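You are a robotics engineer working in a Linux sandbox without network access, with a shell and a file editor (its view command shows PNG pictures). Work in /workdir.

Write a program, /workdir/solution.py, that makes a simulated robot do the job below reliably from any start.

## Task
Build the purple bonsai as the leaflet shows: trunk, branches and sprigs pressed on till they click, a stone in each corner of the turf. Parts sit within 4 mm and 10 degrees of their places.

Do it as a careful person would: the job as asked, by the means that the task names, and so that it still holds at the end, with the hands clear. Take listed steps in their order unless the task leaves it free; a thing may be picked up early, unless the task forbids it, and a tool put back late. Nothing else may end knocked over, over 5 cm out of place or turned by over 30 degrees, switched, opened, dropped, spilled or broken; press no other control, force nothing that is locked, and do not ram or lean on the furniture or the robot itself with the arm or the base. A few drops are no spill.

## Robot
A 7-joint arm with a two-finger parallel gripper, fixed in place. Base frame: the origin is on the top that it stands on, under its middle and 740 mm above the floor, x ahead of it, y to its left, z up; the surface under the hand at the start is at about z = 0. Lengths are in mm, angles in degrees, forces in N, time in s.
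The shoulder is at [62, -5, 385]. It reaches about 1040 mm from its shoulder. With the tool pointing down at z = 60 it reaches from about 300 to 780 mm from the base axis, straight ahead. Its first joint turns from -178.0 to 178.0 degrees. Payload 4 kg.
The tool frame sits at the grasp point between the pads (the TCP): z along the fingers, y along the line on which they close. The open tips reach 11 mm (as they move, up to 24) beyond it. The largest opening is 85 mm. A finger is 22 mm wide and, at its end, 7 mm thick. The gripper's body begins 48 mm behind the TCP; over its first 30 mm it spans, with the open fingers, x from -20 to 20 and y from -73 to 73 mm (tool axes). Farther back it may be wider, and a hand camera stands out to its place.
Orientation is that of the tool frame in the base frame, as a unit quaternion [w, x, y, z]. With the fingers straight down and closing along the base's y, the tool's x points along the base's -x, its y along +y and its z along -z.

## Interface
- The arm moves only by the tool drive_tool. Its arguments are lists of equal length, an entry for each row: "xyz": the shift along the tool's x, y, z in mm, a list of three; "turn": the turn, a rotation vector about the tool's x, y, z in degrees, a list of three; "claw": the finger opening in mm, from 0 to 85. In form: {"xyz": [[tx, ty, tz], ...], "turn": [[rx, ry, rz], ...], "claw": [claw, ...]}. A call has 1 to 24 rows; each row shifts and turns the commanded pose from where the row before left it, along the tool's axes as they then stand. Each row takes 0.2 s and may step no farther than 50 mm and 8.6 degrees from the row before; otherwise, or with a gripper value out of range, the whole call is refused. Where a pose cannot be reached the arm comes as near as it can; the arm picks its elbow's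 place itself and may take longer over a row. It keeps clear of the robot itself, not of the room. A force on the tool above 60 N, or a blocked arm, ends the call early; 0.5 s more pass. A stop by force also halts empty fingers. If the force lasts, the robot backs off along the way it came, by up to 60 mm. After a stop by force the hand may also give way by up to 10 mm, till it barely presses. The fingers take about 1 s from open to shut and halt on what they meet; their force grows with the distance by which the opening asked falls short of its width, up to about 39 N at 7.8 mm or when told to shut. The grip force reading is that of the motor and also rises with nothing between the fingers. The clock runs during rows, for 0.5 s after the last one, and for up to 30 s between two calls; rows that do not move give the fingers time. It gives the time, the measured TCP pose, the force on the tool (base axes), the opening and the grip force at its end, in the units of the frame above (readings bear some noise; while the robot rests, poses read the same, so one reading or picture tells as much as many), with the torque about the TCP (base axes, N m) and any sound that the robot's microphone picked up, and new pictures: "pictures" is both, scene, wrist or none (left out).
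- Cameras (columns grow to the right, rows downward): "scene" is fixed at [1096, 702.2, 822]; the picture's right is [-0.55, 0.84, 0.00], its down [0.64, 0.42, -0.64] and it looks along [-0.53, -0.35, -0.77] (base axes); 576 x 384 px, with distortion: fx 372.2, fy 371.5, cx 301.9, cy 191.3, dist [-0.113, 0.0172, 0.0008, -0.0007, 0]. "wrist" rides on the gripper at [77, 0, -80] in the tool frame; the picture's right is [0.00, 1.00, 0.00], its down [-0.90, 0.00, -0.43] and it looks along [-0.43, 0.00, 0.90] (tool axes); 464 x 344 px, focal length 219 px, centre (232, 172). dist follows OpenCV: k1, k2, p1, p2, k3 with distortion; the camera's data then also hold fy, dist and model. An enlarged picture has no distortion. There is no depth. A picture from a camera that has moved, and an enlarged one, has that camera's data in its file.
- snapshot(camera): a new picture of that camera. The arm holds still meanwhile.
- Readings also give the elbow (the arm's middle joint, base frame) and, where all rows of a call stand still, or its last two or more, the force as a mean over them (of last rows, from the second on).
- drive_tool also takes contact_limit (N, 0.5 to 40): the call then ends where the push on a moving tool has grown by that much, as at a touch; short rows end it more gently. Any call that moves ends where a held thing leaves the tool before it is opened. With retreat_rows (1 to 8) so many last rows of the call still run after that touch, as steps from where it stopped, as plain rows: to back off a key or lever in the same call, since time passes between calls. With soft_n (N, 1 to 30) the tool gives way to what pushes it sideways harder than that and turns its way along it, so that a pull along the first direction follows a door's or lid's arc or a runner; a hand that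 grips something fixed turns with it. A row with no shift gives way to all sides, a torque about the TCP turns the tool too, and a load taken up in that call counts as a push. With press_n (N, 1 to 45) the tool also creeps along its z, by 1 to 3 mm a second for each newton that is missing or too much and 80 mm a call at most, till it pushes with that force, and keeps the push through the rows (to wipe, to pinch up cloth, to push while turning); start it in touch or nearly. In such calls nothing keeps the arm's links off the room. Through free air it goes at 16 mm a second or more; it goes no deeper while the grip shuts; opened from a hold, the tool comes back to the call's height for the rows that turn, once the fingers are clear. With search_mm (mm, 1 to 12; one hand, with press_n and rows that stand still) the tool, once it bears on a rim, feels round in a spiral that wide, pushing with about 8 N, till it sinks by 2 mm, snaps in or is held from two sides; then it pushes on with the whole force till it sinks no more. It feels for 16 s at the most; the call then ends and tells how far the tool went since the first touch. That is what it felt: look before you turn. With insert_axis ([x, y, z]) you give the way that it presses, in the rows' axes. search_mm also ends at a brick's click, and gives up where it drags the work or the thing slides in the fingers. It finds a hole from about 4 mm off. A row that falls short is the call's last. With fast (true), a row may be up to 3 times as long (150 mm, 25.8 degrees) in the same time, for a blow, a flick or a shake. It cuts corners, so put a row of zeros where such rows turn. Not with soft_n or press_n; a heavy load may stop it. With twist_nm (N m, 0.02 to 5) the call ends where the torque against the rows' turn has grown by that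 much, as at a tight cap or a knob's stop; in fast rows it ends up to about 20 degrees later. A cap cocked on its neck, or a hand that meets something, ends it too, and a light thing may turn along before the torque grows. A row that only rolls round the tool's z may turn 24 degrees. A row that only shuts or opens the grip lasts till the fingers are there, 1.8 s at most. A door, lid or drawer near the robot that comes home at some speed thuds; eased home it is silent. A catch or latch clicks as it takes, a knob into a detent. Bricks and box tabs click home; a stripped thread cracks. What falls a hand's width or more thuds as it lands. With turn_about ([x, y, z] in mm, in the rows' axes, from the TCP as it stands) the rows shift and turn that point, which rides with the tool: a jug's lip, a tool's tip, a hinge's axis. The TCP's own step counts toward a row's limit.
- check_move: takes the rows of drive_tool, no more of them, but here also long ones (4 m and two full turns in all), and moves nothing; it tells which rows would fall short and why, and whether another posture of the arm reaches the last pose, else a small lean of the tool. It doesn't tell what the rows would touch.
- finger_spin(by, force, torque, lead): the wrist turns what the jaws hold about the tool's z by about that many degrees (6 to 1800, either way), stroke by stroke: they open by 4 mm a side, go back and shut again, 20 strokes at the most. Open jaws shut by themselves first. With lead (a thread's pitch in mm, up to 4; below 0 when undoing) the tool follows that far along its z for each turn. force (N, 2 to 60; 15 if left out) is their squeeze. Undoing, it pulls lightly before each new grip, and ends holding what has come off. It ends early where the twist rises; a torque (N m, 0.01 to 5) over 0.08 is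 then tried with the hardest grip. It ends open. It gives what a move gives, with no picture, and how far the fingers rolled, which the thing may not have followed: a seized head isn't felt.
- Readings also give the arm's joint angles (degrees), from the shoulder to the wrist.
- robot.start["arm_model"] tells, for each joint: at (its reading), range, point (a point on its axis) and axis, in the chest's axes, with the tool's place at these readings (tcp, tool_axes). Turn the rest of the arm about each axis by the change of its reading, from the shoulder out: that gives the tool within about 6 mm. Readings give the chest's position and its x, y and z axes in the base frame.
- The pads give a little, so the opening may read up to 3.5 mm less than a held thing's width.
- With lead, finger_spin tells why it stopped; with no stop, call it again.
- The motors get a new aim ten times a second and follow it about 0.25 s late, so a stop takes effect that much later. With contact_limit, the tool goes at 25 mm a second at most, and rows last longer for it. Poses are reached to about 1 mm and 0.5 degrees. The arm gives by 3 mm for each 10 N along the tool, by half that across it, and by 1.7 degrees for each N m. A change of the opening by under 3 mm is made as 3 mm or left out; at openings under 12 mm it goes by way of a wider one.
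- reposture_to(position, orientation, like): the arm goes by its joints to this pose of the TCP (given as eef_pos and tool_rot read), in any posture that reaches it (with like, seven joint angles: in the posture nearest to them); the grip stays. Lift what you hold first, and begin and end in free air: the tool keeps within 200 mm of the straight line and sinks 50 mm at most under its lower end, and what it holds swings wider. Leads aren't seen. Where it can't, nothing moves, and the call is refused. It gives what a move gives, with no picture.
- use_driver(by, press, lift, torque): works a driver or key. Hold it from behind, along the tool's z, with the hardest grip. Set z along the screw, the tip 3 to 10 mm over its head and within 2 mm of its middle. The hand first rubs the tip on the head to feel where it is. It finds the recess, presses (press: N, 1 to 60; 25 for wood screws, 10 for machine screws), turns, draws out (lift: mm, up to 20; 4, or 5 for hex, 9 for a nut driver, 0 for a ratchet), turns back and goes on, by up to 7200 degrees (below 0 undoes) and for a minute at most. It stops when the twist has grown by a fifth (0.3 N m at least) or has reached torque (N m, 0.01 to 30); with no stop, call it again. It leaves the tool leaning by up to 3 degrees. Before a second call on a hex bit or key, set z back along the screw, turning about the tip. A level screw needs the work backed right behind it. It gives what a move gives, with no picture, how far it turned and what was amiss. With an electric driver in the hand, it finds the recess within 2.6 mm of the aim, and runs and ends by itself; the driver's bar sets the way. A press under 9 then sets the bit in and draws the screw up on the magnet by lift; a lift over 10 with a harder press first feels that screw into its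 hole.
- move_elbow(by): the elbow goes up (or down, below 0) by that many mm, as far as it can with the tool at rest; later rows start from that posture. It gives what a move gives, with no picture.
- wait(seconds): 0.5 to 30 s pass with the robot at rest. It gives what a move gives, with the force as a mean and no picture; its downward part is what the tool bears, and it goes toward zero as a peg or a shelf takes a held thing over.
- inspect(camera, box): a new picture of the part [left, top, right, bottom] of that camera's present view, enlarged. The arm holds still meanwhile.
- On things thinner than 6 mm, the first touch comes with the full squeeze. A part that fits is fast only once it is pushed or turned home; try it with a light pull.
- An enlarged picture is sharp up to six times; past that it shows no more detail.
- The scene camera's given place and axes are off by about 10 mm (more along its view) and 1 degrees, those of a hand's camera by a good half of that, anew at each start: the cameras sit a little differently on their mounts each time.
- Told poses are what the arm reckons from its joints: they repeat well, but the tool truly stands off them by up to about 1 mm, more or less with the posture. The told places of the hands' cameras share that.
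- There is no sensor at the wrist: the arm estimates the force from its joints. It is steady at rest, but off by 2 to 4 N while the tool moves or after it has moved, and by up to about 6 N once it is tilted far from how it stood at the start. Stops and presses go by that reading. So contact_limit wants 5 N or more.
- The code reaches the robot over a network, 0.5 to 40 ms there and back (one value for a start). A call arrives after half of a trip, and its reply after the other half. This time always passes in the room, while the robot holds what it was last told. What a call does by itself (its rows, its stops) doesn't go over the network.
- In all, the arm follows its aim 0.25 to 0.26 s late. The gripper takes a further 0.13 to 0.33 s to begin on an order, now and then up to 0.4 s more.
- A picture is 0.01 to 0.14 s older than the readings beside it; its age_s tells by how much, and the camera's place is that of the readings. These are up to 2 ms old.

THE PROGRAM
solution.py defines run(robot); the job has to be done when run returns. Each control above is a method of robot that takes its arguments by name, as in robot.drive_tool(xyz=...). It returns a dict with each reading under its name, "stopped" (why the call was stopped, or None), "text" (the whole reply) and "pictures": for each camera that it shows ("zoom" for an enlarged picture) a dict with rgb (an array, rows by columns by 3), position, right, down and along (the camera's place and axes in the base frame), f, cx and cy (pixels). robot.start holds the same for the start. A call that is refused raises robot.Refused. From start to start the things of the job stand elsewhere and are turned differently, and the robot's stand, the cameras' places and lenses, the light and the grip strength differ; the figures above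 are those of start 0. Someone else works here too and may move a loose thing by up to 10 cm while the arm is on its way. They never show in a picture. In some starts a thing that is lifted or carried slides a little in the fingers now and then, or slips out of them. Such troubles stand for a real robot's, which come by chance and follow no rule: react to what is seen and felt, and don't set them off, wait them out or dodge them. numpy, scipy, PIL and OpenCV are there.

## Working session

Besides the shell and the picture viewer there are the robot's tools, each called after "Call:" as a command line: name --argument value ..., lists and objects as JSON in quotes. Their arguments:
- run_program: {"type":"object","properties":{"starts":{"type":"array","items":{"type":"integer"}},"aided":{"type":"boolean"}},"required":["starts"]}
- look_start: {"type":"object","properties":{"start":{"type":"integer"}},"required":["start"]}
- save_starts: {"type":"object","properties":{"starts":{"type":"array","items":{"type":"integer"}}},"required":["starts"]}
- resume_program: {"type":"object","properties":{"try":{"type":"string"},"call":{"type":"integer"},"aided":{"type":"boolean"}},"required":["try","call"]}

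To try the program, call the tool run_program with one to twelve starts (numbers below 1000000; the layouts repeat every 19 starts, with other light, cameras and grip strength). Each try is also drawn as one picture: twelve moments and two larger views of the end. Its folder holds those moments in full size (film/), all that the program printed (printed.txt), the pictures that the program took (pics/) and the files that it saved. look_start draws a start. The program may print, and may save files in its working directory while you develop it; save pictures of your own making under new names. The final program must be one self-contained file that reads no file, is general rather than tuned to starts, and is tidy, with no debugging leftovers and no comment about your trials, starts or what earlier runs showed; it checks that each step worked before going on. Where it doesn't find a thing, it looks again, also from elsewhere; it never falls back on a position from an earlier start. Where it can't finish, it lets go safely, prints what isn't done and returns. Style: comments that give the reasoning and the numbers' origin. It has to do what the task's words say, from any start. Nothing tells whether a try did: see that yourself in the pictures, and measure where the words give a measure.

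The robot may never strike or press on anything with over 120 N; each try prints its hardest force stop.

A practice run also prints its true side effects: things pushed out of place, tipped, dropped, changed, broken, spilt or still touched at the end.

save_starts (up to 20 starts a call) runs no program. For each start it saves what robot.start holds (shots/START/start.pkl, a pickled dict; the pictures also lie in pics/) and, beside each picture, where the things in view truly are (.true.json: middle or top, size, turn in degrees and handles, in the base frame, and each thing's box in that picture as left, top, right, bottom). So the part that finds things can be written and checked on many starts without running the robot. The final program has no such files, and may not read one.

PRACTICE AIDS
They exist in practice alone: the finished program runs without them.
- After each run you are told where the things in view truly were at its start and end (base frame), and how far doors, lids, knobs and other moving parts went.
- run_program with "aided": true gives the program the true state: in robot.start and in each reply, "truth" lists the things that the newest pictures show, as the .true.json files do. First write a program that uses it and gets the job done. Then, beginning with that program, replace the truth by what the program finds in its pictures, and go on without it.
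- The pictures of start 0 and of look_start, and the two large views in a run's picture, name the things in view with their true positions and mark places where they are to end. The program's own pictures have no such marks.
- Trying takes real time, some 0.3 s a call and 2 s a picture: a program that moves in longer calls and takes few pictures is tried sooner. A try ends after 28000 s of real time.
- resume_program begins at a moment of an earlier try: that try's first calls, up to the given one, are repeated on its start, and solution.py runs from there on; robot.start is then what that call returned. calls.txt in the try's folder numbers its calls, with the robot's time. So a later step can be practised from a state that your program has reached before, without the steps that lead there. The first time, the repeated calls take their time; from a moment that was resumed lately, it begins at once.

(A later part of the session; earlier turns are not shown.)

```bash
cd /workdir && cat src/00_head.py src/05_dev.py src/30_hand.py src/39_limbs.py
```

```text
from copy import copy
from functools import cached_property, lru_cache

import cv2
import numpy as np
from scipy import ndimage
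from scipy.optimize import least_squares
from scipy.sparse.csgraph import dijkstra
from scipy.spatial import ConvexHull, cKDTree
from scipy.spatial.transform import Rotation

# ---------------------------------------------------------------- geometry
# Poses are 4 x 4 matrices, lengths mm, angles degrees unless said otherwise.

EX, EY, UP = np.eye(3)


def unit(v):
    v = np.asarray(v, float)
    return v / np.maximum(np.linalg.norm(v, axis=-1, keepdims=True), 1e-12)


def norm(v):
    return np.linalg.norm(v, axis=-1)


def rot(vector):
    """Rotation matrix of a rotation vector in degrees."""
    return Rotation.from_rotvec(np.radians(vector)).as_matrix()


def rotvec(matrix):
    return np.degrees(Rotation.from_matrix(matrix).as_rotvec())


def pose(place=(0, 0, 0), axes=np.eye(3)):
    place, axes = np.asarray(place, float), np.asarray(axes, float)
    out = np.zeros(np.broadcast_shapes(place.shape[:-1], axes.shape[:-2]) + (4, 4))
    out[..., :3, :3], out[..., :3, 3], out[..., 3, 3] = axes, place, 1
    return out


def inv(T):
    back = np.swapaxes(T[..., :3, :3], -1, -2)
    return pose(-(back @ T[..., :3, 3:])[..., 0], back)


def apply(T, points):
    """Points (n x 3, or one) carried by a pose or by a stack of poses."""
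    points = np.asarray(points, float)
    if points.ndim == 1:
        return T[..., :3, :3] @ points + T[..., :3, 3]
    return points @ np.swapaxes(T[..., :3, :3], -1, -2) + T[..., None, :3, 3]


def shifted(T, by):
    return pose(T[..., :3, 3] + by, T[..., :3, :3])


def nudged(T, six, about=None):
    """T shifted by six[:3] and turned by six[3:] (base axes) about a point, by default its origin."""
    about = T[:3, 3] if about is None else about
    turn = rot(six[3:6])
    return pose(turn @ (T[:3, 3] - about) + about + six[:3], turn @ T[:3, :3])


def frame_zy(z, y):
    """Axes with this z, and y as near to the given one as can be."""
    z = unit(z)
    x = unit(np.cross(y, z))
    return np.stack([x, np.cross(z, x), np.broadcast_to(z, x.shape)], -1)


def heading(azimuth, elevation=0.0):
    a, e = np.broadcast_arrays(np.radians(azimuth), np.radians(elevation))
    return np.stack([np.cos(a) * np.cos(e), np.sin(a) * np.cos(e), np.sin(e)], -1)


def azimuth_of(v):
    return np.degrees(np.arctan2(v[..., 1], v[..., 0]))


def wrap(angle):
    return (angle + 180.0) % 360.0 - 180.0


def angle_between(a, b):
    return np.degrees(np.arccos(np.clip(np.sum(unit(a) * unit(b), -1), -1, 1)))


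def gap(A, B):
    """Distance and angle between two poses."""
    return norm(A[:3, 3] - B[:3, 3]), norm(rotvec(A[:3, :3].T @ B[:3, :3]))


def between(A, B, share):
    turn = rotvec(A[:3, :3].T @ B[:3, :3])
    return pose(A[:3, 3] + share * (B[:3, 3] - A[:3, 3]), A[:3, :3] @ rot(share * turn))


import pickle, time, sys  # DEV
np.set_printoptions(precision=1, suppress=True, linewidth=200)  # DEV
DEV = dict(file=None, views=[], tag="", robot=None, t0=time.time())  # DEV
def log(*a):  # DEV
    if DEV["robot"] is None: return  # DEV
    if DEV["file"] is None: DEV["file"] = open("log.txt", "w")  # DEV
    print("%4d" % (time.time() - DEV["t0"]), *a, file=DEV["file"], flush=True)  # DEV
def brief(r):  # DEV
    known = ("t:", "eef_pos", "tool_rot", "ft_force", "mean force", "moment", "grip", "joint angles", "elbow", "chest")  # DEV
    extra = " | ".join(l for l in r["text"].splitlines() if not l.startswith(known))  # DEV
    return "t%.0f %s F%s w%.1f %s" % (r["t"], r["eef_pos"], r["ft_force"], r["grip_width"], extra[:330])  # DEV
def keep(view, picture, arm):  # DEV
    view.number = len(DEV["views"]) + 1  # DEV
    DEV["views"].append(dict({k: v for k, v in picture.items() if k != "rgb"}, tool=view.tool, pose=view.pose, opening=arm.opening, q=arm.joints, arm_tool=arm.tool, tag=DEV["tag"], sum=int(picture["rgb"].sum())))  # DEV
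    log("picture", view.number, DEV["tag"], "f%d" % picture["f"])  # DEV
def save(name, thing):  # DEV
    pickle.dump(thing, open(name + ".pkl", "wb"))  # DEV
def note_truth(name, mine=None):  # DEV
    things = DEV.get("truth") or []  # DEV
    things = things["things"] if isinstance(things, dict) else things  # DEV
    near = [t for t in things if name in t["name"]]  # DEV
    if near and mine is not None: near = [min(near, key=lambda t: norm(np.array(t["centre"]) - mine[:3, 3]))]  # DEV
    if near: log("   truth", [(t["centre"], t["yaw"], t["tilt"]) for t in near], "" if mine is None else ("mine", mine[:3, 3], mine[:3, 0].round(2).tolist(), mine[:3, 2].round(2).tolist()))  # DEV
# ---------------------------------------------------------------- the gripper

def tip_depth(opening):
    """How far the fingertips reach beyond the TCP: they ride on 57 mm links, from 11 mm when open to 24 when shut."""
    return np.sqrt(57.15 ** 2 - (opening / 2 - 5.5) ** 2) - 32.55


@lru_cache(None)
def hand_boxes(opening):
    """The hand as boxes (low corner, high corner) in the tool frame, measured in pictures of it. Pads come first."""
    h, t = opening / 2, tip_depth(opening)
    finger = [[(-11, h, t - 38), (11, h + 6.5, t)],  # pad
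              [(-8, h + 6.5, t - 38), (8, h + 14, t - 6)],  # the finger behind it
              [(-19.5, h, t - 56), (19.5, h + 17, t - 38)],  # inner knuckle
              [(-14, h + 17, t - 56), (14, h + 33, t - 39)],  # outer knuckle
              [(-20, h, -95), (20, max(h + 33, 66), t - 56)]]  # linkage
    boxes = []
    for low, high in finger:
        boxes += [[low, high], [(low[0], -high[1], low[2]), (high[0], -low[1], high[2])]]
    boxes += [[(-20, -43, -95), (20, 43, -48)],  # palm
              [(-32, -40, -100), (32, 40, -62)],  # housing
              [(-38, -38, -250), (38, 38, -92)],  # wrist
              [(-57, -19, -122), (-36, 19, -80)],  # box on the wrist's back
              [(36, -20, -125), (101, 20, -74)],  # hand camera and its bracket
              [(30, -47, -178), (82, 47, -125)]]  # the arm's own camera housing
    return np.array(boxes, float)


@lru_cache(None)
def hand_corners(opening):
    return np.vstack([block(*box.T) for box in hand_boxes(opening)])


def hand_body(opening):
    """The fingers and the palm as the hand camera sees them: they hide a little more than their boxes."""
    solids = [block(*zip(low - 1, high + 1)) for low, high in hand_boxes(round(opening))[:8]]
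    solids.append(block((-20, 26), (-85, 85), (-56, -46)))
    return screen_of(solids, held=True)


def robot_body(kin, q, opening):
    """The whole robot as the scene camera sees it, with room for that camera's own error."""
    tool, points, _ = kin.chain(q)
    ball = np.vstack([drum(0, 0, -45, 45, 40, count=8), ring([0, 0, 0], 60, 8)])
    joints = [[60, 0, 140], points[1], points[3], points[5], tool[:3, 3] - 220 * tool[:3, 2]]
    solids = [np.vstack([ball + a, ball + b]) for a, b in zip(joints, joints[1:])]
    solids += [apply(tool, block(*zip(low - 3, high + 3))) for low, high in hand_boxes(round(opening))]
    solids += [block((-97, 123), (-135, 220), (50, 104)), drum(-55, 175, 100, 600, 35, count=8)]
    return screen_of(solids)


def gap_to_balls(tools, opening, balls, boxes=slice(None), most=40.0):
    """For each tool pose, the least distance (up to `most`) from the hand's boxes to the balls (x, y, z, radius)."""
    gaps = np.full(len(tools), most)
    low, high = hand_boxes(opening)[boxes].astype(np.float32).transpose(1, 0, 2)
    for first in range(0, len(tools), 256):
        some = tools[first:first + 256]
        local = apply(inv(some), balls[:, :3]).astype(np.float32)
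        roomy = (most + balls[:, 3:]).astype(np.float32)
        which, ball = np.nonzero(np.all((local > low.min(0) - roomy) & (local < high.max(0) + roomy), -1))
        points, least = local[which, ball], np.full(len(which), np.inf, np.float32)
        for a, b in zip(low, high):
            outside = np.maximum(np.maximum(a - points, points - b), 0)
            least = np.minimum(least, np.einsum("nk,nk->n", outside, outside))
        np.minimum.at(gaps, first + which, np.sqrt(least) - balls[ball, 3])
    return gaps


# ---------------------------------------------------------------- the parts
# All sizes were measured on the parts, by fitting these shapes to enlarged pictures from several sides; the places
# on the planter are those of the leaflet's view from above. A part's origin is the mouth of its socket, z is up.

# The limbs of the black parts, as chains of balls (x, y, z, radius).
TRUNK_LIMBS = [
    [(-3.4, -1.3, 41.5, 12.8), (-4.1, 2.3, 48.9, 12.3), (-3.1, 4.9, 56.5, 11.7), (-0.3, 5.3, 64.2, 11.1),
     (3, 3.3, 71.7, 10.4), (4.7, 0.2, 79.4, 9.6), (5.2, -2.8, 87.3, 9.1), (6.4, -5.1, 95.3, 8.9),
     (4.5, -6.3, 103.1, 8.5), (2.3, -6.7, 111.8, 8.3), (1.3, -7.6, 120.5, 7.8), (-0.4, -8.1, 128.8, 7.4),
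     (0, -9.4, 136.2, 6.4), (-0.3, -10.3, 143.8, 5), (-0.5, -11.2, 153.1, 4.4), (0.6, -12.8, 162.2, 3.9)],
    [(-2, 3, 59.7, 9.8), (6.8, 1.3, 59.8, 9.1), (15.5, 0, 60.1, 8.4), (24.1, -0.4, 61.6, 7.7),
     (32.7, -0.3, 63.8, 6.7), (40.9, 1.1, 67.3, 4.7), (48.7, 2.7, 71.5, 2.4)],
    [(0.1, 11, 63.1, 10.5), (2.1, 15.4, 69.1, 9.2), (2.5, 20.2, 75.1, 8.2), (0.8, 26, 80.2, 7.5),
     (-1.4, 32.7, 83.7, 7.1), (-2.3, 39, 88, 6.6), (-2.4, 45.3, 92.8, 6.1)],
    [(-5.5, -4.5, 41.4, 12.2), (-13.7, -2.5, 41.7, 10.7), (-21.8, -0.4, 41.9, 9.2), (-30.6, 0.8, 44.4, 7.5),
     (-38.6, 1.9, 48.7, 5.6)]]
LONG_LIMBS = [
    [(-5.4, -1.1, 21.3, 5.3), (1.6, -0.4, 26, 5.9), (9.1, -0.8, 30.5, 6.4), (17.7, -0.8, 33.8, 6.4),
     (26.6, 0, 35, 6.3), (34.7, -0.1, 36.3, 6.3), (43.3, -0.6, 35.1, 5.7), (51.9, -1.5, 33.4, 5.4),
     (59.7, -1.2, 30.9, 5.8), (68.2, -1.5, 28.9, 5.7), (77.8, -2.6, 28, 5.6), (87.4, -0.7, 27.3, 5.1),
     (95.2, -0.6, 29.8, 4.7), (101.2, 1.2, 34.3, 4.4)],
    [(41.3, 3.7, 34.3, 2.9), (45, 10.5, 35.7, 4), (49.9, 16.7, 37.7, 5), (53, 23.6, 40, 4.4),
     (55, 29.4, 44.1, 3.4), (58.2, 34.5, 49.3, 2.8)],
    [(41.4, -2.3, 35.9, 4.2), (43.8, -9.4, 37.8, 4.3), (45.7, -17, 40.8, 4.3), (47.7, -23.3, 45.1, 3.5),
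     (50.5, -29.9, 49.5, 3.2), (52.1, -35.7, 55.5, 3.4)]]
SHORT_LIMBS = [
    [(-0.2, -5, 24.5, 5.4), (6.1, -2.1, 28.6, 5.7), (13, -0.5, 32, 6), (21.1, -0.6, 33.4, 6.2),
     (30.5, -0.2, 32.2, 6.5), (39.7, -1, 31.4, 6.6), (47.5, -1.9, 28.7, 5.5), (56.1, -1.9, 27.7, 5),
     (64.4, -1.3, 24.7, 5), (73.5, -1, 23.9, 4.5), (80.3, -0.5, 27, 4.4), (85.1, 0.7, 33, 3.7)],
    [(33.2, -5.3, 32.6, 3.6), (33.8, -12.9, 35.2, 3.9), (34, -19.3, 38.7, 4.2), (37.4, -26.7, 42.7, 3.5),
     (40.2, -33, 48.7, 2.6)],
    [(32.5, 3.5, 32.4, 3.1), (33.1, 9.7, 35.9, 4.2), (36.2, 15.3, 39.2, 4.7), (38.5, 22.2, 43.3, 3.9),
     (40.6, 29.3, 47.8, 3.1), (42.8, 35.8, 53, 3.4)]]
FORKED_LIMBS = [
    [(-3.4, 3.7, 21.2, 6), (2.4, 0.8, 26.4, 6.4), (8.9, -0.6, 30.4, 6.6), (17.7, -1.7, 32.6, 6.4),
     (26.4, -1.3, 32.2, 5.9), (34.7, -2.1, 31.1, 5.9), (43.9, -2.3, 29.8, 5.4), (53.3, -2, 28.2, 4.9),
     (61.6, -0.7, 26.4, 4.4), (68.3, 1.2, 28.3, 4), (73, -1.5, 35.1, 3.5)],
    [(25.1, -10.5, 35.9, 4.2), (25.3, -15.8, 39, 4.8), (26.9, -22.9, 44.8, 4.1), (29.4, -29.4, 50, 3.6),
     (32, -34.3, 56.2, 3.3)],
    [(19.6, -3.3, 33.8, 5.2), (21.4, 4.8, 34.9, 4.3), (23.2, 12.6, 35.9, 3.7), (24.1, 19.7, 39.6, 3.5),
     (25.5, 25.3, 45.7, 3.7), (27.7, 30.5, 52.9, 3.9)]]
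# The stone's corners in tenths of a mm, fitted to its outlines from all sides. Its pointed end is at -x.
STONE_CORNERS = 0.1 * np.array([
    (61,-102,6), (-60,-99,11), (108,-68,12), (-107,67,14), (-103,-63,22), (148,86,51), (107,-117,52), (-145,82,55),
    (144,-82,55), (170,43,55), (-55,-130,56), (103,110,57), (-100,104,61), (-100,-103,61), (-162,0,67),
    (-176,-17,100), (-163,-50,100), (-140,79,100), (118,121,100), (153,92,100), (156,-95,100), (174,56,100),
    (177,-57,100), (182,-18,100), (-169,0,138), (0,131,140), (-165,-41,142), (168,-42,144), (-106,-114,146),
    (56,135,146), (-56,-135,147), (147,85,147), (107,118,148), (107,-117,148), (150,-88,150), (-57,90,176),
    (108,68,188), (-135,-24,190), (0,111,191), (61,101,192), (-110,-70,193), (110,-70,193), (-62,-103,196),
    (62,-103,196), (-73,0,214), (52,41,218), (53,-42,222), (-53,-42,223)])
```

```bash
cd /workdir && cat src/40_parts.py src/50_plan.py
```

```text
PIN_LENGTH, PEG_LENGTH = 11.5, 13.0
ALL_ROUND = np.arange(0, 360, 15.0)


def drum_balls(x, y, low, high, radius):
    """Balls (x, y, z, radius) that fill an upright cylinder, for collision checks."""
    r = min(radius, (high - low) / 2, max(0.42 * radius, 4.0))
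    levels = np.linspace(low + r, high - r, int((high - low - 2 * r) / r) + 2)
    count = int(np.ceil(2 * np.pi * (radius - r) / r)) if radius - r > 2 else 0
    if count == 0:
        return np.array([[x, y, z, radius] for z in np.clip(levels, low + radius / 2, high - radius / 2)])
    middles = np.vstack([ring([x, y, z], radius - r, count) for z in levels] + [[x, y, low + r], [x, y, high - r]])
    return np.column_stack([middles, np.full(len(middles), r)])


def chain_balls(chain, spacing=4.0):
    chain = np.asarray(chain, float)
    along = np.r_[0, np.cumsum(norm(np.diff(chain[:, :3], axis=0)))]
    at = np.linspace(0, along[-1], int(along[-1] / spacing) + 2)
    return np.column_stack([np.interp(at, along, column) for column in chain.T])


def loop_balls(corners, radius, spacing):
    return chain_balls([(*corner, radius) for corner in (*corners, corners[0])], spacing)


def placed_balls(T, balls):
    return np.column_stack([apply(T, balls[:, :3]), balls[:, 3]])


def grips_on(middle, axis, width, cost, depths=(6, 13)):
    """Ways to pinch a cylinder: the closing line turned round its axis, the fingers leant about that line (at 0
    they point against the axis), their tips so deep past the middle. A slanting pad reaches deeper with its corner,
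    so its tip may stay short. Rows of (tool pose, width, cost)."""
    axis = unit(axis)
    first = frame_zy(-axis, EY if abs(axis[1]) < 0.9 else EX)
    grips = []
    for lean in np.arange(-120, 121, 15.0):  # no hand gets at a part's place from below
        across, along = abs(np.sin(np.radians(lean))), abs(np.cos(np.radians(lean)))
        for depth in depths:
            least = depth == min(depths)
            depth -= 9 * along * least * (across > 0.6)
            grips += [(pose(middle, rot(axis * turn) @ first @ rot([0, lean, 0])) @ pose([0, 0, depth - tip_depth(width)]),
                       width, cost + 0.4 * least) for turn in ALL_ROUND]
    return grips


class Kind:
    """A sort of part: its look, its bulk, and how to hold it. The `firm` grips serve to put it in its place.
    The `holds` (x, y, z, radius) are where it can be pinched anyhow, to lay it down another way."""

    def __init__(self, name, shape, balls, firm=(), holds=(), spare=12, pins=(), core=None, collars=()):
        self.name, self.shape, self.balls, self.spare, self.pins = name, shape, np.vstack(balls), spare, pins
        self.firm, self.holds, self.core, self.collars = firm, np.array(holds, float), core, dict(collars)
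        self.middle = (self.balls[:, :3].min(0) + self.balls[:, :3].max(0)) / 2
        self.reach = np.max(norm(self.balls[:, :3] - self.middle) + self.balls[:, 3])

    @cached_property
    def grips(self):
        return self.pinches(*(np.array(column) for column in zip(*self.firm)))

    def pinches(self, tools, widths, costs):
        """Those grips that really pinch the part, and whose hand clears it when coming in `spare` mm wider."""
        # Limbs are bent and knotty: the pads meet whatever stands out most between them.
        x, y, z = apply(inv(tools), self.balls[:, :3]).transpose(2, 0, 1)
        tip = tip_depth(widths)[:, None]
        aside = np.hypot(np.maximum(np.abs(x) - 11, 0), np.maximum(np.abs(z - tip + 19) - 19, 0))
        between_pads = (aside < self.balls[:, 3]) & (np.abs(y) < widths[:, None] / 2 + 8)
        bulge = np.sqrt(np.maximum(self.balls[:, 3] ** 2 - aside ** 2, 0))
        high, low = np.where(between_pads, y + bulge, -99).max(1), np.where(between_pads, y - bulge, 99).min(1)
        knotty = high - low - widths
        tools = tools @ pose(np.outer((high + low) / 2 * (knotty > 1), EY))
        free = knotty < (9 if self is STONE else 6)
        widths = widths + 3 * np.ceil(np.maximum(knotty - 1, 0) / 3)
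        for width in np.unique(widths[free]):
            rows = free & (widths == width)
            gaps = [gap_to_balls(tools[rows], width, self.balls, slice(2, None), most=5) + 1]
            gaps += [gap_to_balls(tools[rows] @ pose([0, 0, -back]), width + self.spare, self.balls, most=5)
                     for back in (0, 15, 30, 50)]
            free[rows] = np.min(gaps, 0) > 2.5
        return dict(tool=tools[free], width=widths[free], cost=(costs + 0.2 * np.maximum(knotty, 0))[free])

    @cached_property
    def rests(self):
        """The poses in which it lies safely on a level top at z = 0, its middle over the origin: the faces of its
        hull that have the centre of mass well inside. A sprig lies on any side of its crown."""
        if self is STONE:
            return [np.eye(4)]
        if self is SPRIG:
            return list(pose([-30, 0, 21.5], rot(90 * EY) @ axis_turns(UP, ALL_ROUND[::2])))
        corners = np.vstack([corners for _, corners in self.shape.pieces(np.array([1e4, 0, 0]))])
        centre = np.average(self.balls[:, :3], 0, self.balls[:, 3] ** 2)
        rests = []
        for plane in ConvexHull(corners).equations:
            T = pose(axes=frame_zy(-plane[:3], unit([0.31, 0.83, 0.47])).T)
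            points = apply(T, corners - centre)
            feet = points[points[:, 2] < points[:, 2].min() + 0.5, :2]
            inside = -ConvexHull(feet, qhull_options="QJ").equations[:, 2].max() if len(feet) > 3 else 0
            if inside > 1.2 and -points[:, 2].min() < 42 and all(angle_between(T[2, :3], other[2, :3]) > 10 for other in rests):
                rests.append(shifted(T, np.r_[-apply(T, self.middle)[:2], -apply(T, corners)[:, 2].min()]))
        return rests


def twig_solids(x, y, z):
    """A twig's end: a black cup with its top at z, and the green pin on it."""
    return [("green", drum(x, y, z, z + PIN_LENGTH, 2.35, count=16)), ("black", drum(x, y, z - 7.8, z, 4.35, 5.75, 16))]


def twig_balls(x, y, z):
    return np.vstack([chain_balls([(x, y, z, 2.4), (x, y, z + PIN_LENGTH - 2, 2.4)], 3), [x, y, z - 3.5, 6]])


def limb_holds(limbs):
    return [(*ball[:3], round(ball[3])) for limb in limbs for ball in chain_balls(limb, 9)[1:] if ball[3] > 3]


def branch_kind(name, colour, limbs, pins):
    """Held by its socket, a branch takes the press straight along the peg."""
    solids = [(colour, drum(0, 0, 0, 10.2, 10.37)), ("black", drum(0, 0, 10.2, 25, 10.15))]
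    balls = [drum_balls(0, 0, 0, 25, 10.3)] + [chain_balls(limb) for limb in limbs] + [twig_balls(*pin) for pin in pins]
    holds = limb_holds(limbs) + [(0, 0, z, 10.5) for z in (6, 10, 14, 18)] + [(x, y, z - 3, 5.5) for x, y, z in pins]
    return Kind(name, Shape(solids + [s for pin in pins for s in twig_solids(*pin)], limbs), balls,
                grips_on([0, 0, 15], UP, 21, 0), holds, pins=pins, collars={colour: (0, 0, 5)})


# The tops of the trunk's collars, with the heading of the branch that goes on each; and its own pin.
STUBS = {"red": ((-40, 0, 62), 180), "yellow": ((42, 0, 82), 0), "blue": ((-2, 42, 102), 90)}
TRUNK_TIP = (0, -12, 166)


def trunk_kind():
    """It is held by its upper stem, as the planter's rim leaves no room at its foot. Held by a collar, it can only
    be set on its peg: a push so far off the axis would jam it."""
    solids = [("black", drum(0, 0, 0, 39, 15.5))] + twig_solids(*TRUNK_TIP)
    balls = [drum_balls(0, 0, 0, 39, 15.5), twig_balls(*TRUNK_TIP)] + [chain_balls(limb) for limb in TRUNK_LIMBS]
    holds = limb_holds(TRUNK_LIMBS) + [(0, 0, z, 15.5) for z in (8, 16, 24, 32)] + [(*(TRUNK_TIP - 3 * UP), 5.5)]
    stem = np.array(TRUNK_LIMBS[0])
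    firm = [grip for k in (7, 10, 11) for grip in grips_on(stem[k, :3], stem[k + 1, :3] - stem[k - 1, :3], round(2 * stem[k, 3]), 0)]
    for colour, ((x, y, z), _) in STUBS.items():
        solids += [(colour, drum(x, y, z - 7.9, z, 10.45)), ("black", drum(x, y, z - 12.9, z - 7.9, 7.5, 10.05)),
                   ("hidden", block((x - 4.3, x + 4.3), (y - 4.3, y + 4.3), (z, z + PEG_LENGTH)))]  # mirrors its surroundings
        balls += [drum_balls(x, y, z - 10, z, 10.45), drum_balls(x, y, z, z + PEG_LENGTH, 5)]
        holds += 2 * [(x, y, z - 4, 10.5)] + [(x, y, z + 6, 4.5)]
        firm += grips_on([x, y, z - 4], UP, 21, 2.5, depths=(7, 12))
    return Kind("trunk", Shape(solids, TRUNK_LIMBS), balls, firm, holds, pins=[TRUNK_TIP],
                collars={colour: top - 4 * UP for colour, (top, _) in STUBS.items()})


CROWN = np.array([0, 0, 43.0])  # the middle of a sprig's crown, which is 42 mm thick and 36 mm long


def sprig_shape(squeeze=1.0):
    """The smooth stem is what can be measured; the ragged crown only hides it. A grip flattens both (along y)."""
    crown = np.vstack([ring([0, 0, z], radius, 16) for z, radius in ((21, 12), (28, 22), (43, 26), (58, 21), (65, 9))])
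    return Shape([("lilac", drum(0, 0, 0, 24, 5.9) * [1, squeeze, 1]), ("hidden", crown)])


def sprig_kind():
    # Only a stem that leans toward the hand camera is seen past the crown.
    firm = [(tool, width, cost + 2.0 * np.clip(1 + tool[2, 0] / 0.4, 0, 1) + 1.0 * (tool[2, 2] > 0.1))
            for tool, width, cost in grips_on(CROWN, UP, 42, 0, depths=(8, 14))]
    return Kind("sprig", sprig_shape(), [drum_balls(0, 0, 24, 60, 21.5), drum_balls(0, 0, 0, 26, 6)], firm,
                [(*CROWN, 21), (*CROWN, 21), (0, 0, 8, 6)], spare=14)


def stone_kind():
    balls = [[x, y, 10, 10] for x in (-7, 0, 7) for y in (-3.3, 3.3)]
    # From above, across or along it. Tilted pads would roll it a little.
    firm = [(pose([0, 0, 10], rot(turn * UP) @ rot([180 + tilt, 0, 0]) @ rot(lean * EY)) @ pose([0, 0, depth - tip_depth(width)]),
             width, 0.7 * (turn % 180 > 0) + abs(tilt) / 16 + abs(lean) / 60 + (5.5 - depth) / 3)
            for turn, width in ((0, 27), (90, 35), (180, 27), (270, 35)) for tilt in (-12, -6, 0, 6, 12) for lean in (-30, -15, 0, 15, 30)
            for depth in np.array([4, 5.5]) - abs(lean) / 15]
    return Kind("stone", Shape([("stone", STONE_CORNERS)]), [balls], firm, [(0, 0, 10, 13.5)])


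def rounded(a, b, radius, z):
    """The outline of a level rectangle with half sides a and b and round corners."""
    return np.vstack([[sx * (a - radius), sy * (b - radius), z] + radius * heading(np.arange(0, 91, 15.0) + 90 * quarter)
                      for quarter, (sx, sy) in enumerate([(1, 1), (-1, 1), (-1, -1), (1, -1)])])


# The planter's origin is the middle of its foot; its label faces -y, and the peg stands 10 mm left of the middle.
TURF, RIM = 56.0, 73.7
TRUNK_SEAT = pose([-10, 0, 64.6])
STONE_PLACES = [pose([x, y, TURF]) for x in (-74, 74) for y in (-34, 34)]


def planter_kind():
    lip = np.vstack([rounded(113, 68.1, 12.6, RIM), rounded(114.7, 69.8, 14.3, RIM - 1.7), rounded(114.7, 69.8, 14.3, 58.4)])
    pot = np.vstack([rounded(108, 63, 14, 58.4), rounded(100, 55, 14, 0)])
    shape = Shape([("white", lip), ("hidden", pot), ("grey", drum(-10, 0, 64.4, 64.6, 19.2))])
    walls = [loop_balls(rounded(110.4, 65.4, 10, RIM - 4.5), 4.6, 5), loop_balls(rounded(108.5, 63.5, 10, 60), 6.3, 8)]
    return Kind("planter", shape, walls + [drum_balls(-10, 0, 52, 64.6, 19.2), drum_balls(-10, 0, 64, 82, 7.5)],
                core=block((-108, 108), (-63, 63), (0, TURF - 1)))


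def board_kind(name, a, b, pegs, radius):
    """A board 14 mm thick with half sides a and b, and pegs 13 mm high. Its edges are faint, hence 2 mm more bulk."""
    core = block((-a, a), (-b, b), (0, BOARD_TOP))
    balls = [loop_balls(block((5 - a, a - 5), (5 - b, b - 5), [7])[[0, 1, 3, 2]], 7, 6)]
    balls += [[[x, y, z, radius] for z in (17, 23)] for x, y in pegs]
    return Kind(name, Shape([]), balls, pins=[(x, y, BOARD_TOP + 4) for x, y in pegs], core=core)


BOARD_TOP = 14.0
BOARDS = [board_kind("sprig board", 100, 135, block((-75, 0, 75), (-112.5, -37.5, 37.5, 112.5), [0])[:, :2], 4),
          board_kind("branch board", 115, 150, [(-76, 85), (65, 75), (30, -6), (-33, -121)], 8)]


PLANTER, STONE, TRUNK, SPRIG = planter_kind(), stone_kind(), trunk_kind(), sprig_kind()
BRANCHES = {
    "red": branch_kind("long branch", "red", LONG_LIMBS, [(100, 0, 44), (57, 34, 56), (52, -34, 62)]),
    "yellow": branch_kind("short branch", "yellow", SHORT_LIMBS, [(84, 0, 42), (40, -34, 54), (42, 34, 60)]),
    "blue": branch_kind("forked branch", "blue", FORKED_LIMBS, [(72, 0, 44), (26, 31, 58), (30, -31, 62)])}


class Part(Body):
    def __init__(self, kind, at, play=(4, 4, 4, 6, 6, 6)):
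        super().__init__(kind.shape, at, play, pivot=kind.middle)
        self.kind, self.views = kind, []
        self.tried, self.failures = [], 0  # the grips that have failed on it, and how often it has as a whole

    @property
    def middle(self):
        return apply(self.pose, self.kind.middle)

    @property
    def balls(self):
        return placed_balls(self.pose, self.kind.balls)


# ---------------------------------------------------------------- keeping clear and planning

class Trouble(Exception):
    """A step did not work as planned."""


def faces(corners):
    """The planes (outward normal, offset) of a convex block."""
    return np.unique(ConvexHull(corners).equations.round(4), axis=0).astype(np.float32)


# The robot's own stand, measured in pictures: the plate, the foot under it, the pole and the arm's column.
STAND_BLOCKS = [faces(block((-97, 123), (-135, 220), (50, 104))), faces(drum(0, 0, -10, 60, 115, count=8)),
                faces(drum(-55, 175, 100, 1500, 45, count=8))]
STAND_BALLS = loop_balls([(-89, -127, 96), (115, -127, 96), (115, 212, 96), (-89, 212, 96)], 8, 16)
COLUMN = faces(drum(60, 0, 100, 440, 62, count=8))


class Obstacles:
    """What the robot has to keep clear of: convex blocks and balls. Gaps are told up to FAR."""

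    FAR = 40.0

    def __init__(self, blocks, balls):
        self.blocks, self.balls = blocks, np.vstack(balls)
        self.tree = cKDTree(self.balls[:, :3])

    def block_gap(self, points, radii=0.0, blocks=None):
        """The least gap of each group of balls (groups x balls x 3) to the blocks."""
        points = points.astype(np.float32)
        gaps = np.full(len(points), self.FAR)
        middle = points.mean(1)
        size = norm(points - middle[:, None]).max(1) + np.max(radii)
        for planes in blocks or self.blocks + [COLUMN]:
            near = (middle @ planes[:, :3].T + planes[:, 3]).max(1) < size + self.FAR
            outside = np.full(points[near].shape[:2], -np.inf, np.float32)
            for plane in planes:
                np.maximum(outside, points[near] @ plane[:3] + plane[3], outside)
            gaps[near] = np.minimum(gaps[near], (outside - radii).min(1))
        return gaps

    def ball_gap(self, points, radii):
        distance, nearest = self.tree.query(points, 3, distance_upper_bound=self.FAR + np.max(radii) + 10)
        return np.minimum(((distance - np.r_[self.balls[:, 3], 0][nearest]).min(-1) - radii).min(1), self.FAR)

    def hand_gap(self, tools, opening, most=FAR):
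        near = self.balls[cKDTree(tools[:, :3, 3] - 110 * tools[:, :3, 2]).query(self.balls[:, :3])[0] < 170 + most]
        return np.minimum(self.block_gap(apply(tools, hand_corners(opening))), gap_to_balls(tools, opening, near, most=most))

    def load_gap(self, tools, load):
        points = apply(tools, load[:, :3])
        return np.minimum(self.block_gap(points, load[:, 3]), self.ball_gap(points, load[:, 3]))

    def arm_gap(self, kin, q):
        """The links, about 95 mm thick, as rows of balls."""
        tools, points, _ = kin.chain(q)
        shoulder, elbow, wrist, flange = points[:, 1], points[:, 3], points[:, 5], tools[:, :3, 3] - 255 * tools[:, :3, 2]
        upper = shoulder[:, None] + np.linspace(0.4, 1, 5)[:, None] * (elbow - shoulder)[:, None]
        fore = np.concatenate([elbow[:, None] + np.linspace(0.15, 1, 6)[:, None] * (wrist - elbow)[:, None], flange[:, None]], 1)
        return np.minimum.reduce([self.block_gap(upper, 55, self.blocks), self.block_gap(fore, 52), self.ball_gap(fore, 52)])


JOINT_WEIGHT = np.array([1.0, 1.0, 0.6, 0.8, 0.5, 0.6, 0.25])  # about how far each joint swings the hand
SWIVELS = (0, -25, 25, -55, 55)


def short_of(value, wish):
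    """0 where a value is as good as wished, rising to 1 as it falls to nothing."""
    return np.clip(1 - value / wish, 0, None)


def best_postures(kin, obstacles, stations, near):
    """For tool poses that follow each other on short straight ways (stations x ways x 4 x 4): the cost of each way
    (inf where the arm cannot go it) and the best posture at its first station."""
    q = np.stack([kin.postures(station, SWIVELS) for station in stations])
    slack = kin.slack(q).min(0)
    fine = (slack > 3) & (np.abs(q - q[0]).max((0, 3)) < 50)
    cost = np.full(fine.shape, np.inf)
    if fine.any():
        ways = q[:, fine]
        gap_left = np.min([obstacles.arm_gap(kin, postures) for postures in ways[:2]], 0)
        # A straight wrist or elbow makes small moves of the tool into large ones of the joints.
        bent = short_of(np.abs(ways[..., 5]).min(0), 25) + short_of(ways[..., 3].min(0), 25)
        cost[fine] = np.where(gap_left > 4, 2 * short_of(slack[fine], 15) + 2 * short_of(gap_left, 30) + 2 * bent
                              + np.abs(ways[0] - near) @ JOINT_WEIGHT / 300, np.inf)
    cost += np.tile(np.abs(SWIVELS), 2) / 120
    best = cost.argmin(1)
    rows = np.arange(len(best))
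    return cost[rows, best], q[0, rows, best]


BACK_OFF, LIFT = 70.0, 40.0  # the open hand comes and goes along its fingers; the full hand goes up and down


def rate_grips(kin, obstacles, tools, widths, spare, near, least=1.2):
    """The cost of taking or leaving a thing with the hand at each of these poses, and the postures there."""
    clear = np.full(len(tools), 8.0)
    for width in np.unique(widths):
        for back, up, opening in ([(0, 0, width), (0, 0, width + spare)] + [(b, 0, width + spare) for b in (20, 45, BACK_OFF)]
                                  + [(0, u, width) for u in (15, LIFT)]):
            rows = np.nonzero((widths == width) & (clear > least))[0]
            moved = shifted(tools[rows] @ pose([0, 0, -back]), up * UP)
            over_table = apply(moved, hand_corners(opening))[..., 2].min(1, initial=99) > least
            clear[rows[~over_table]] = least
            if over_table.any():
                rows = rows[over_table]
                clear[rows] = np.minimum(clear[rows], obstacles.hand_gap(moved[over_table], opening, 8) - 0.04 * (back + up))
    cost, q = np.full(len(tools), np.inf), np.zeros((len(tools), 7))
    rows = clear > least
    if rows.any():
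        at = tools[rows]
        cost[rows], q[rows] = best_postures(kin, obstacles, [at, at @ pose([0, 0, -BACK_OFF]), shifted(at, LIFT * UP)], near)
    return cost + 4 * short_of(clear, 7) ** 2, q


def loose_grips(kin, obstacles, part, count=1500):
    """Random pinches on a part's holds, among those that the arm can reach and that keep the hand off the table."""
    random, kind, many = np.random.default_rng(part.failures), part.kind, 20 * count
    holds = kind.holds[random.integers(len(kind.holds), size=many)]
    widths = 2 * holds[:, 3]
    fingers = -heading(random.uniform(0, 360, many), np.degrees(np.arcsin(random.uniform(0.15, 1, many))))
    axes = frame_zy(fingers, np.cross(UP, fingers) + 1e-6) @ axis_turns(UP, random.normal(0, 25, many) + random.choice((0, 180), many))
    upright = fingers[:, 2] < -0.9
    axes[upright] = axes[upright] @ axis_turns(UP, random.uniform(0, 360, upright.sum()))
    depth = random.uniform(3.5, 10, many)  # of the pad past the hold's middle
    tools = pose(apply(part.pose, holds[:, :3]), axes) @ pose(np.column_stack([random.uniform(-5, 5, many), 0 * depth, depth - tip_depth(widths)]))
    rows = np.nonzero((kin.slack(kin.postures(tools, (0, -40, 40))) > 3).any(1))[0][:4 * count]
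    for width in np.unique(widths):
        some = rows[widths[rows] == width]
        rows = np.setdiff1d(rows, some[obstacles.block_gap(apply(tools[some], hand_corners(width + kind.spare))) < 1])
    rows = rows[:count]
    weight_arm = norm(holds[rows, :3] - kind.middle) / 60  # far from its middle a part hangs askew
    return kind.pinches(inv(part.pose) @ tools[rows], widths[rows], 1.5 + weight_arm + short_of(depth[rows], 7))


def find_route(kin, obstacles, start, goal, opening, load=None, allowed=None):
    """Postures to go through, joint by joint, or None. Tries the shortest ways through a cloud of raised postures
    and checks only those. `allowed` says where the tool may be."""

    def gaps(q):
        tools = kin.forward(q)
        found = np.minimum(obstacles.hand_gap(tools, opening, 25), obstacles.arm_gap(kin, q))
        found = found if load is None else np.minimum(found, obstacles.load_gap(tools, load))
        return (found if allowed is None else np.where(allowed(tools[:, :3, 3]), found, -1)), tools[:, :3, 3]

    end_gaps, ends = gaps(np.array([start, goal]))

    def free(q):
        """20 mm to spare, except near an end that is itself closer than that to something."""
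        found, places = gaps(q)
        return found > np.minimum(20, (end_gaps - 1.5 + 0.12 * norm(places[:, None] - ends)).min(1))

    def way_is_free(a, b):
        steps = int(np.abs(b - a) @ JOINT_WEIGHT / 1.8) + 3
        return free(np.linspace(a, b, steps)).all()

    if way_is_free(start, goal):
        return [goal]
    random = np.random.default_rng(0)
    for count, scatter in ((50, 10), (200, 30)):
        share = np.r_[np.zeros(count // 4), np.ones(count // 4), random.random(count // 2)]
        cloud = start + share[:, None] * (goal - start)
        cloud += random.normal(0, scatter, cloud.shape) * (0.15 + 4 * share * (1 - share))[:, None]
        tools = kin.forward(cloud) @ pose(np.outer(random.uniform(0, 80, len(cloud)), -UP))
        cloud = kin.refine(shifted(tools, np.outer(random.uniform(0, 10 * scatter + 130, len(cloud)), UP)), cloud, 4)[0]
        nodes = np.vstack([start, goal, cloud[free(cloud) & (kin.slack(cloud) > 4)]])
        length = norm((nodes[:, None] - nodes) * JOINT_WEIGHT) + 12
        length[0, 1] = length[1, 0] = 0  # no link
        known = set()
        for _ in range(3 * count):
            before = dijkstra(length, indices=1, return_predecessors=True)[1]
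            if before[0] < 0:
                break
            route = [0]
            while route[-1] != 1:
                route.append(before[route[-1]])
            for a, b in zip(route, route[1:]):
                if (a, b) not in known and not way_is_free(nodes[a], nodes[b]):
                    length[a, b] = length[b, a] = 0
                    break
                known.add((a, b))
            else:
                return list(nodes[route[1:]])
    return None
```

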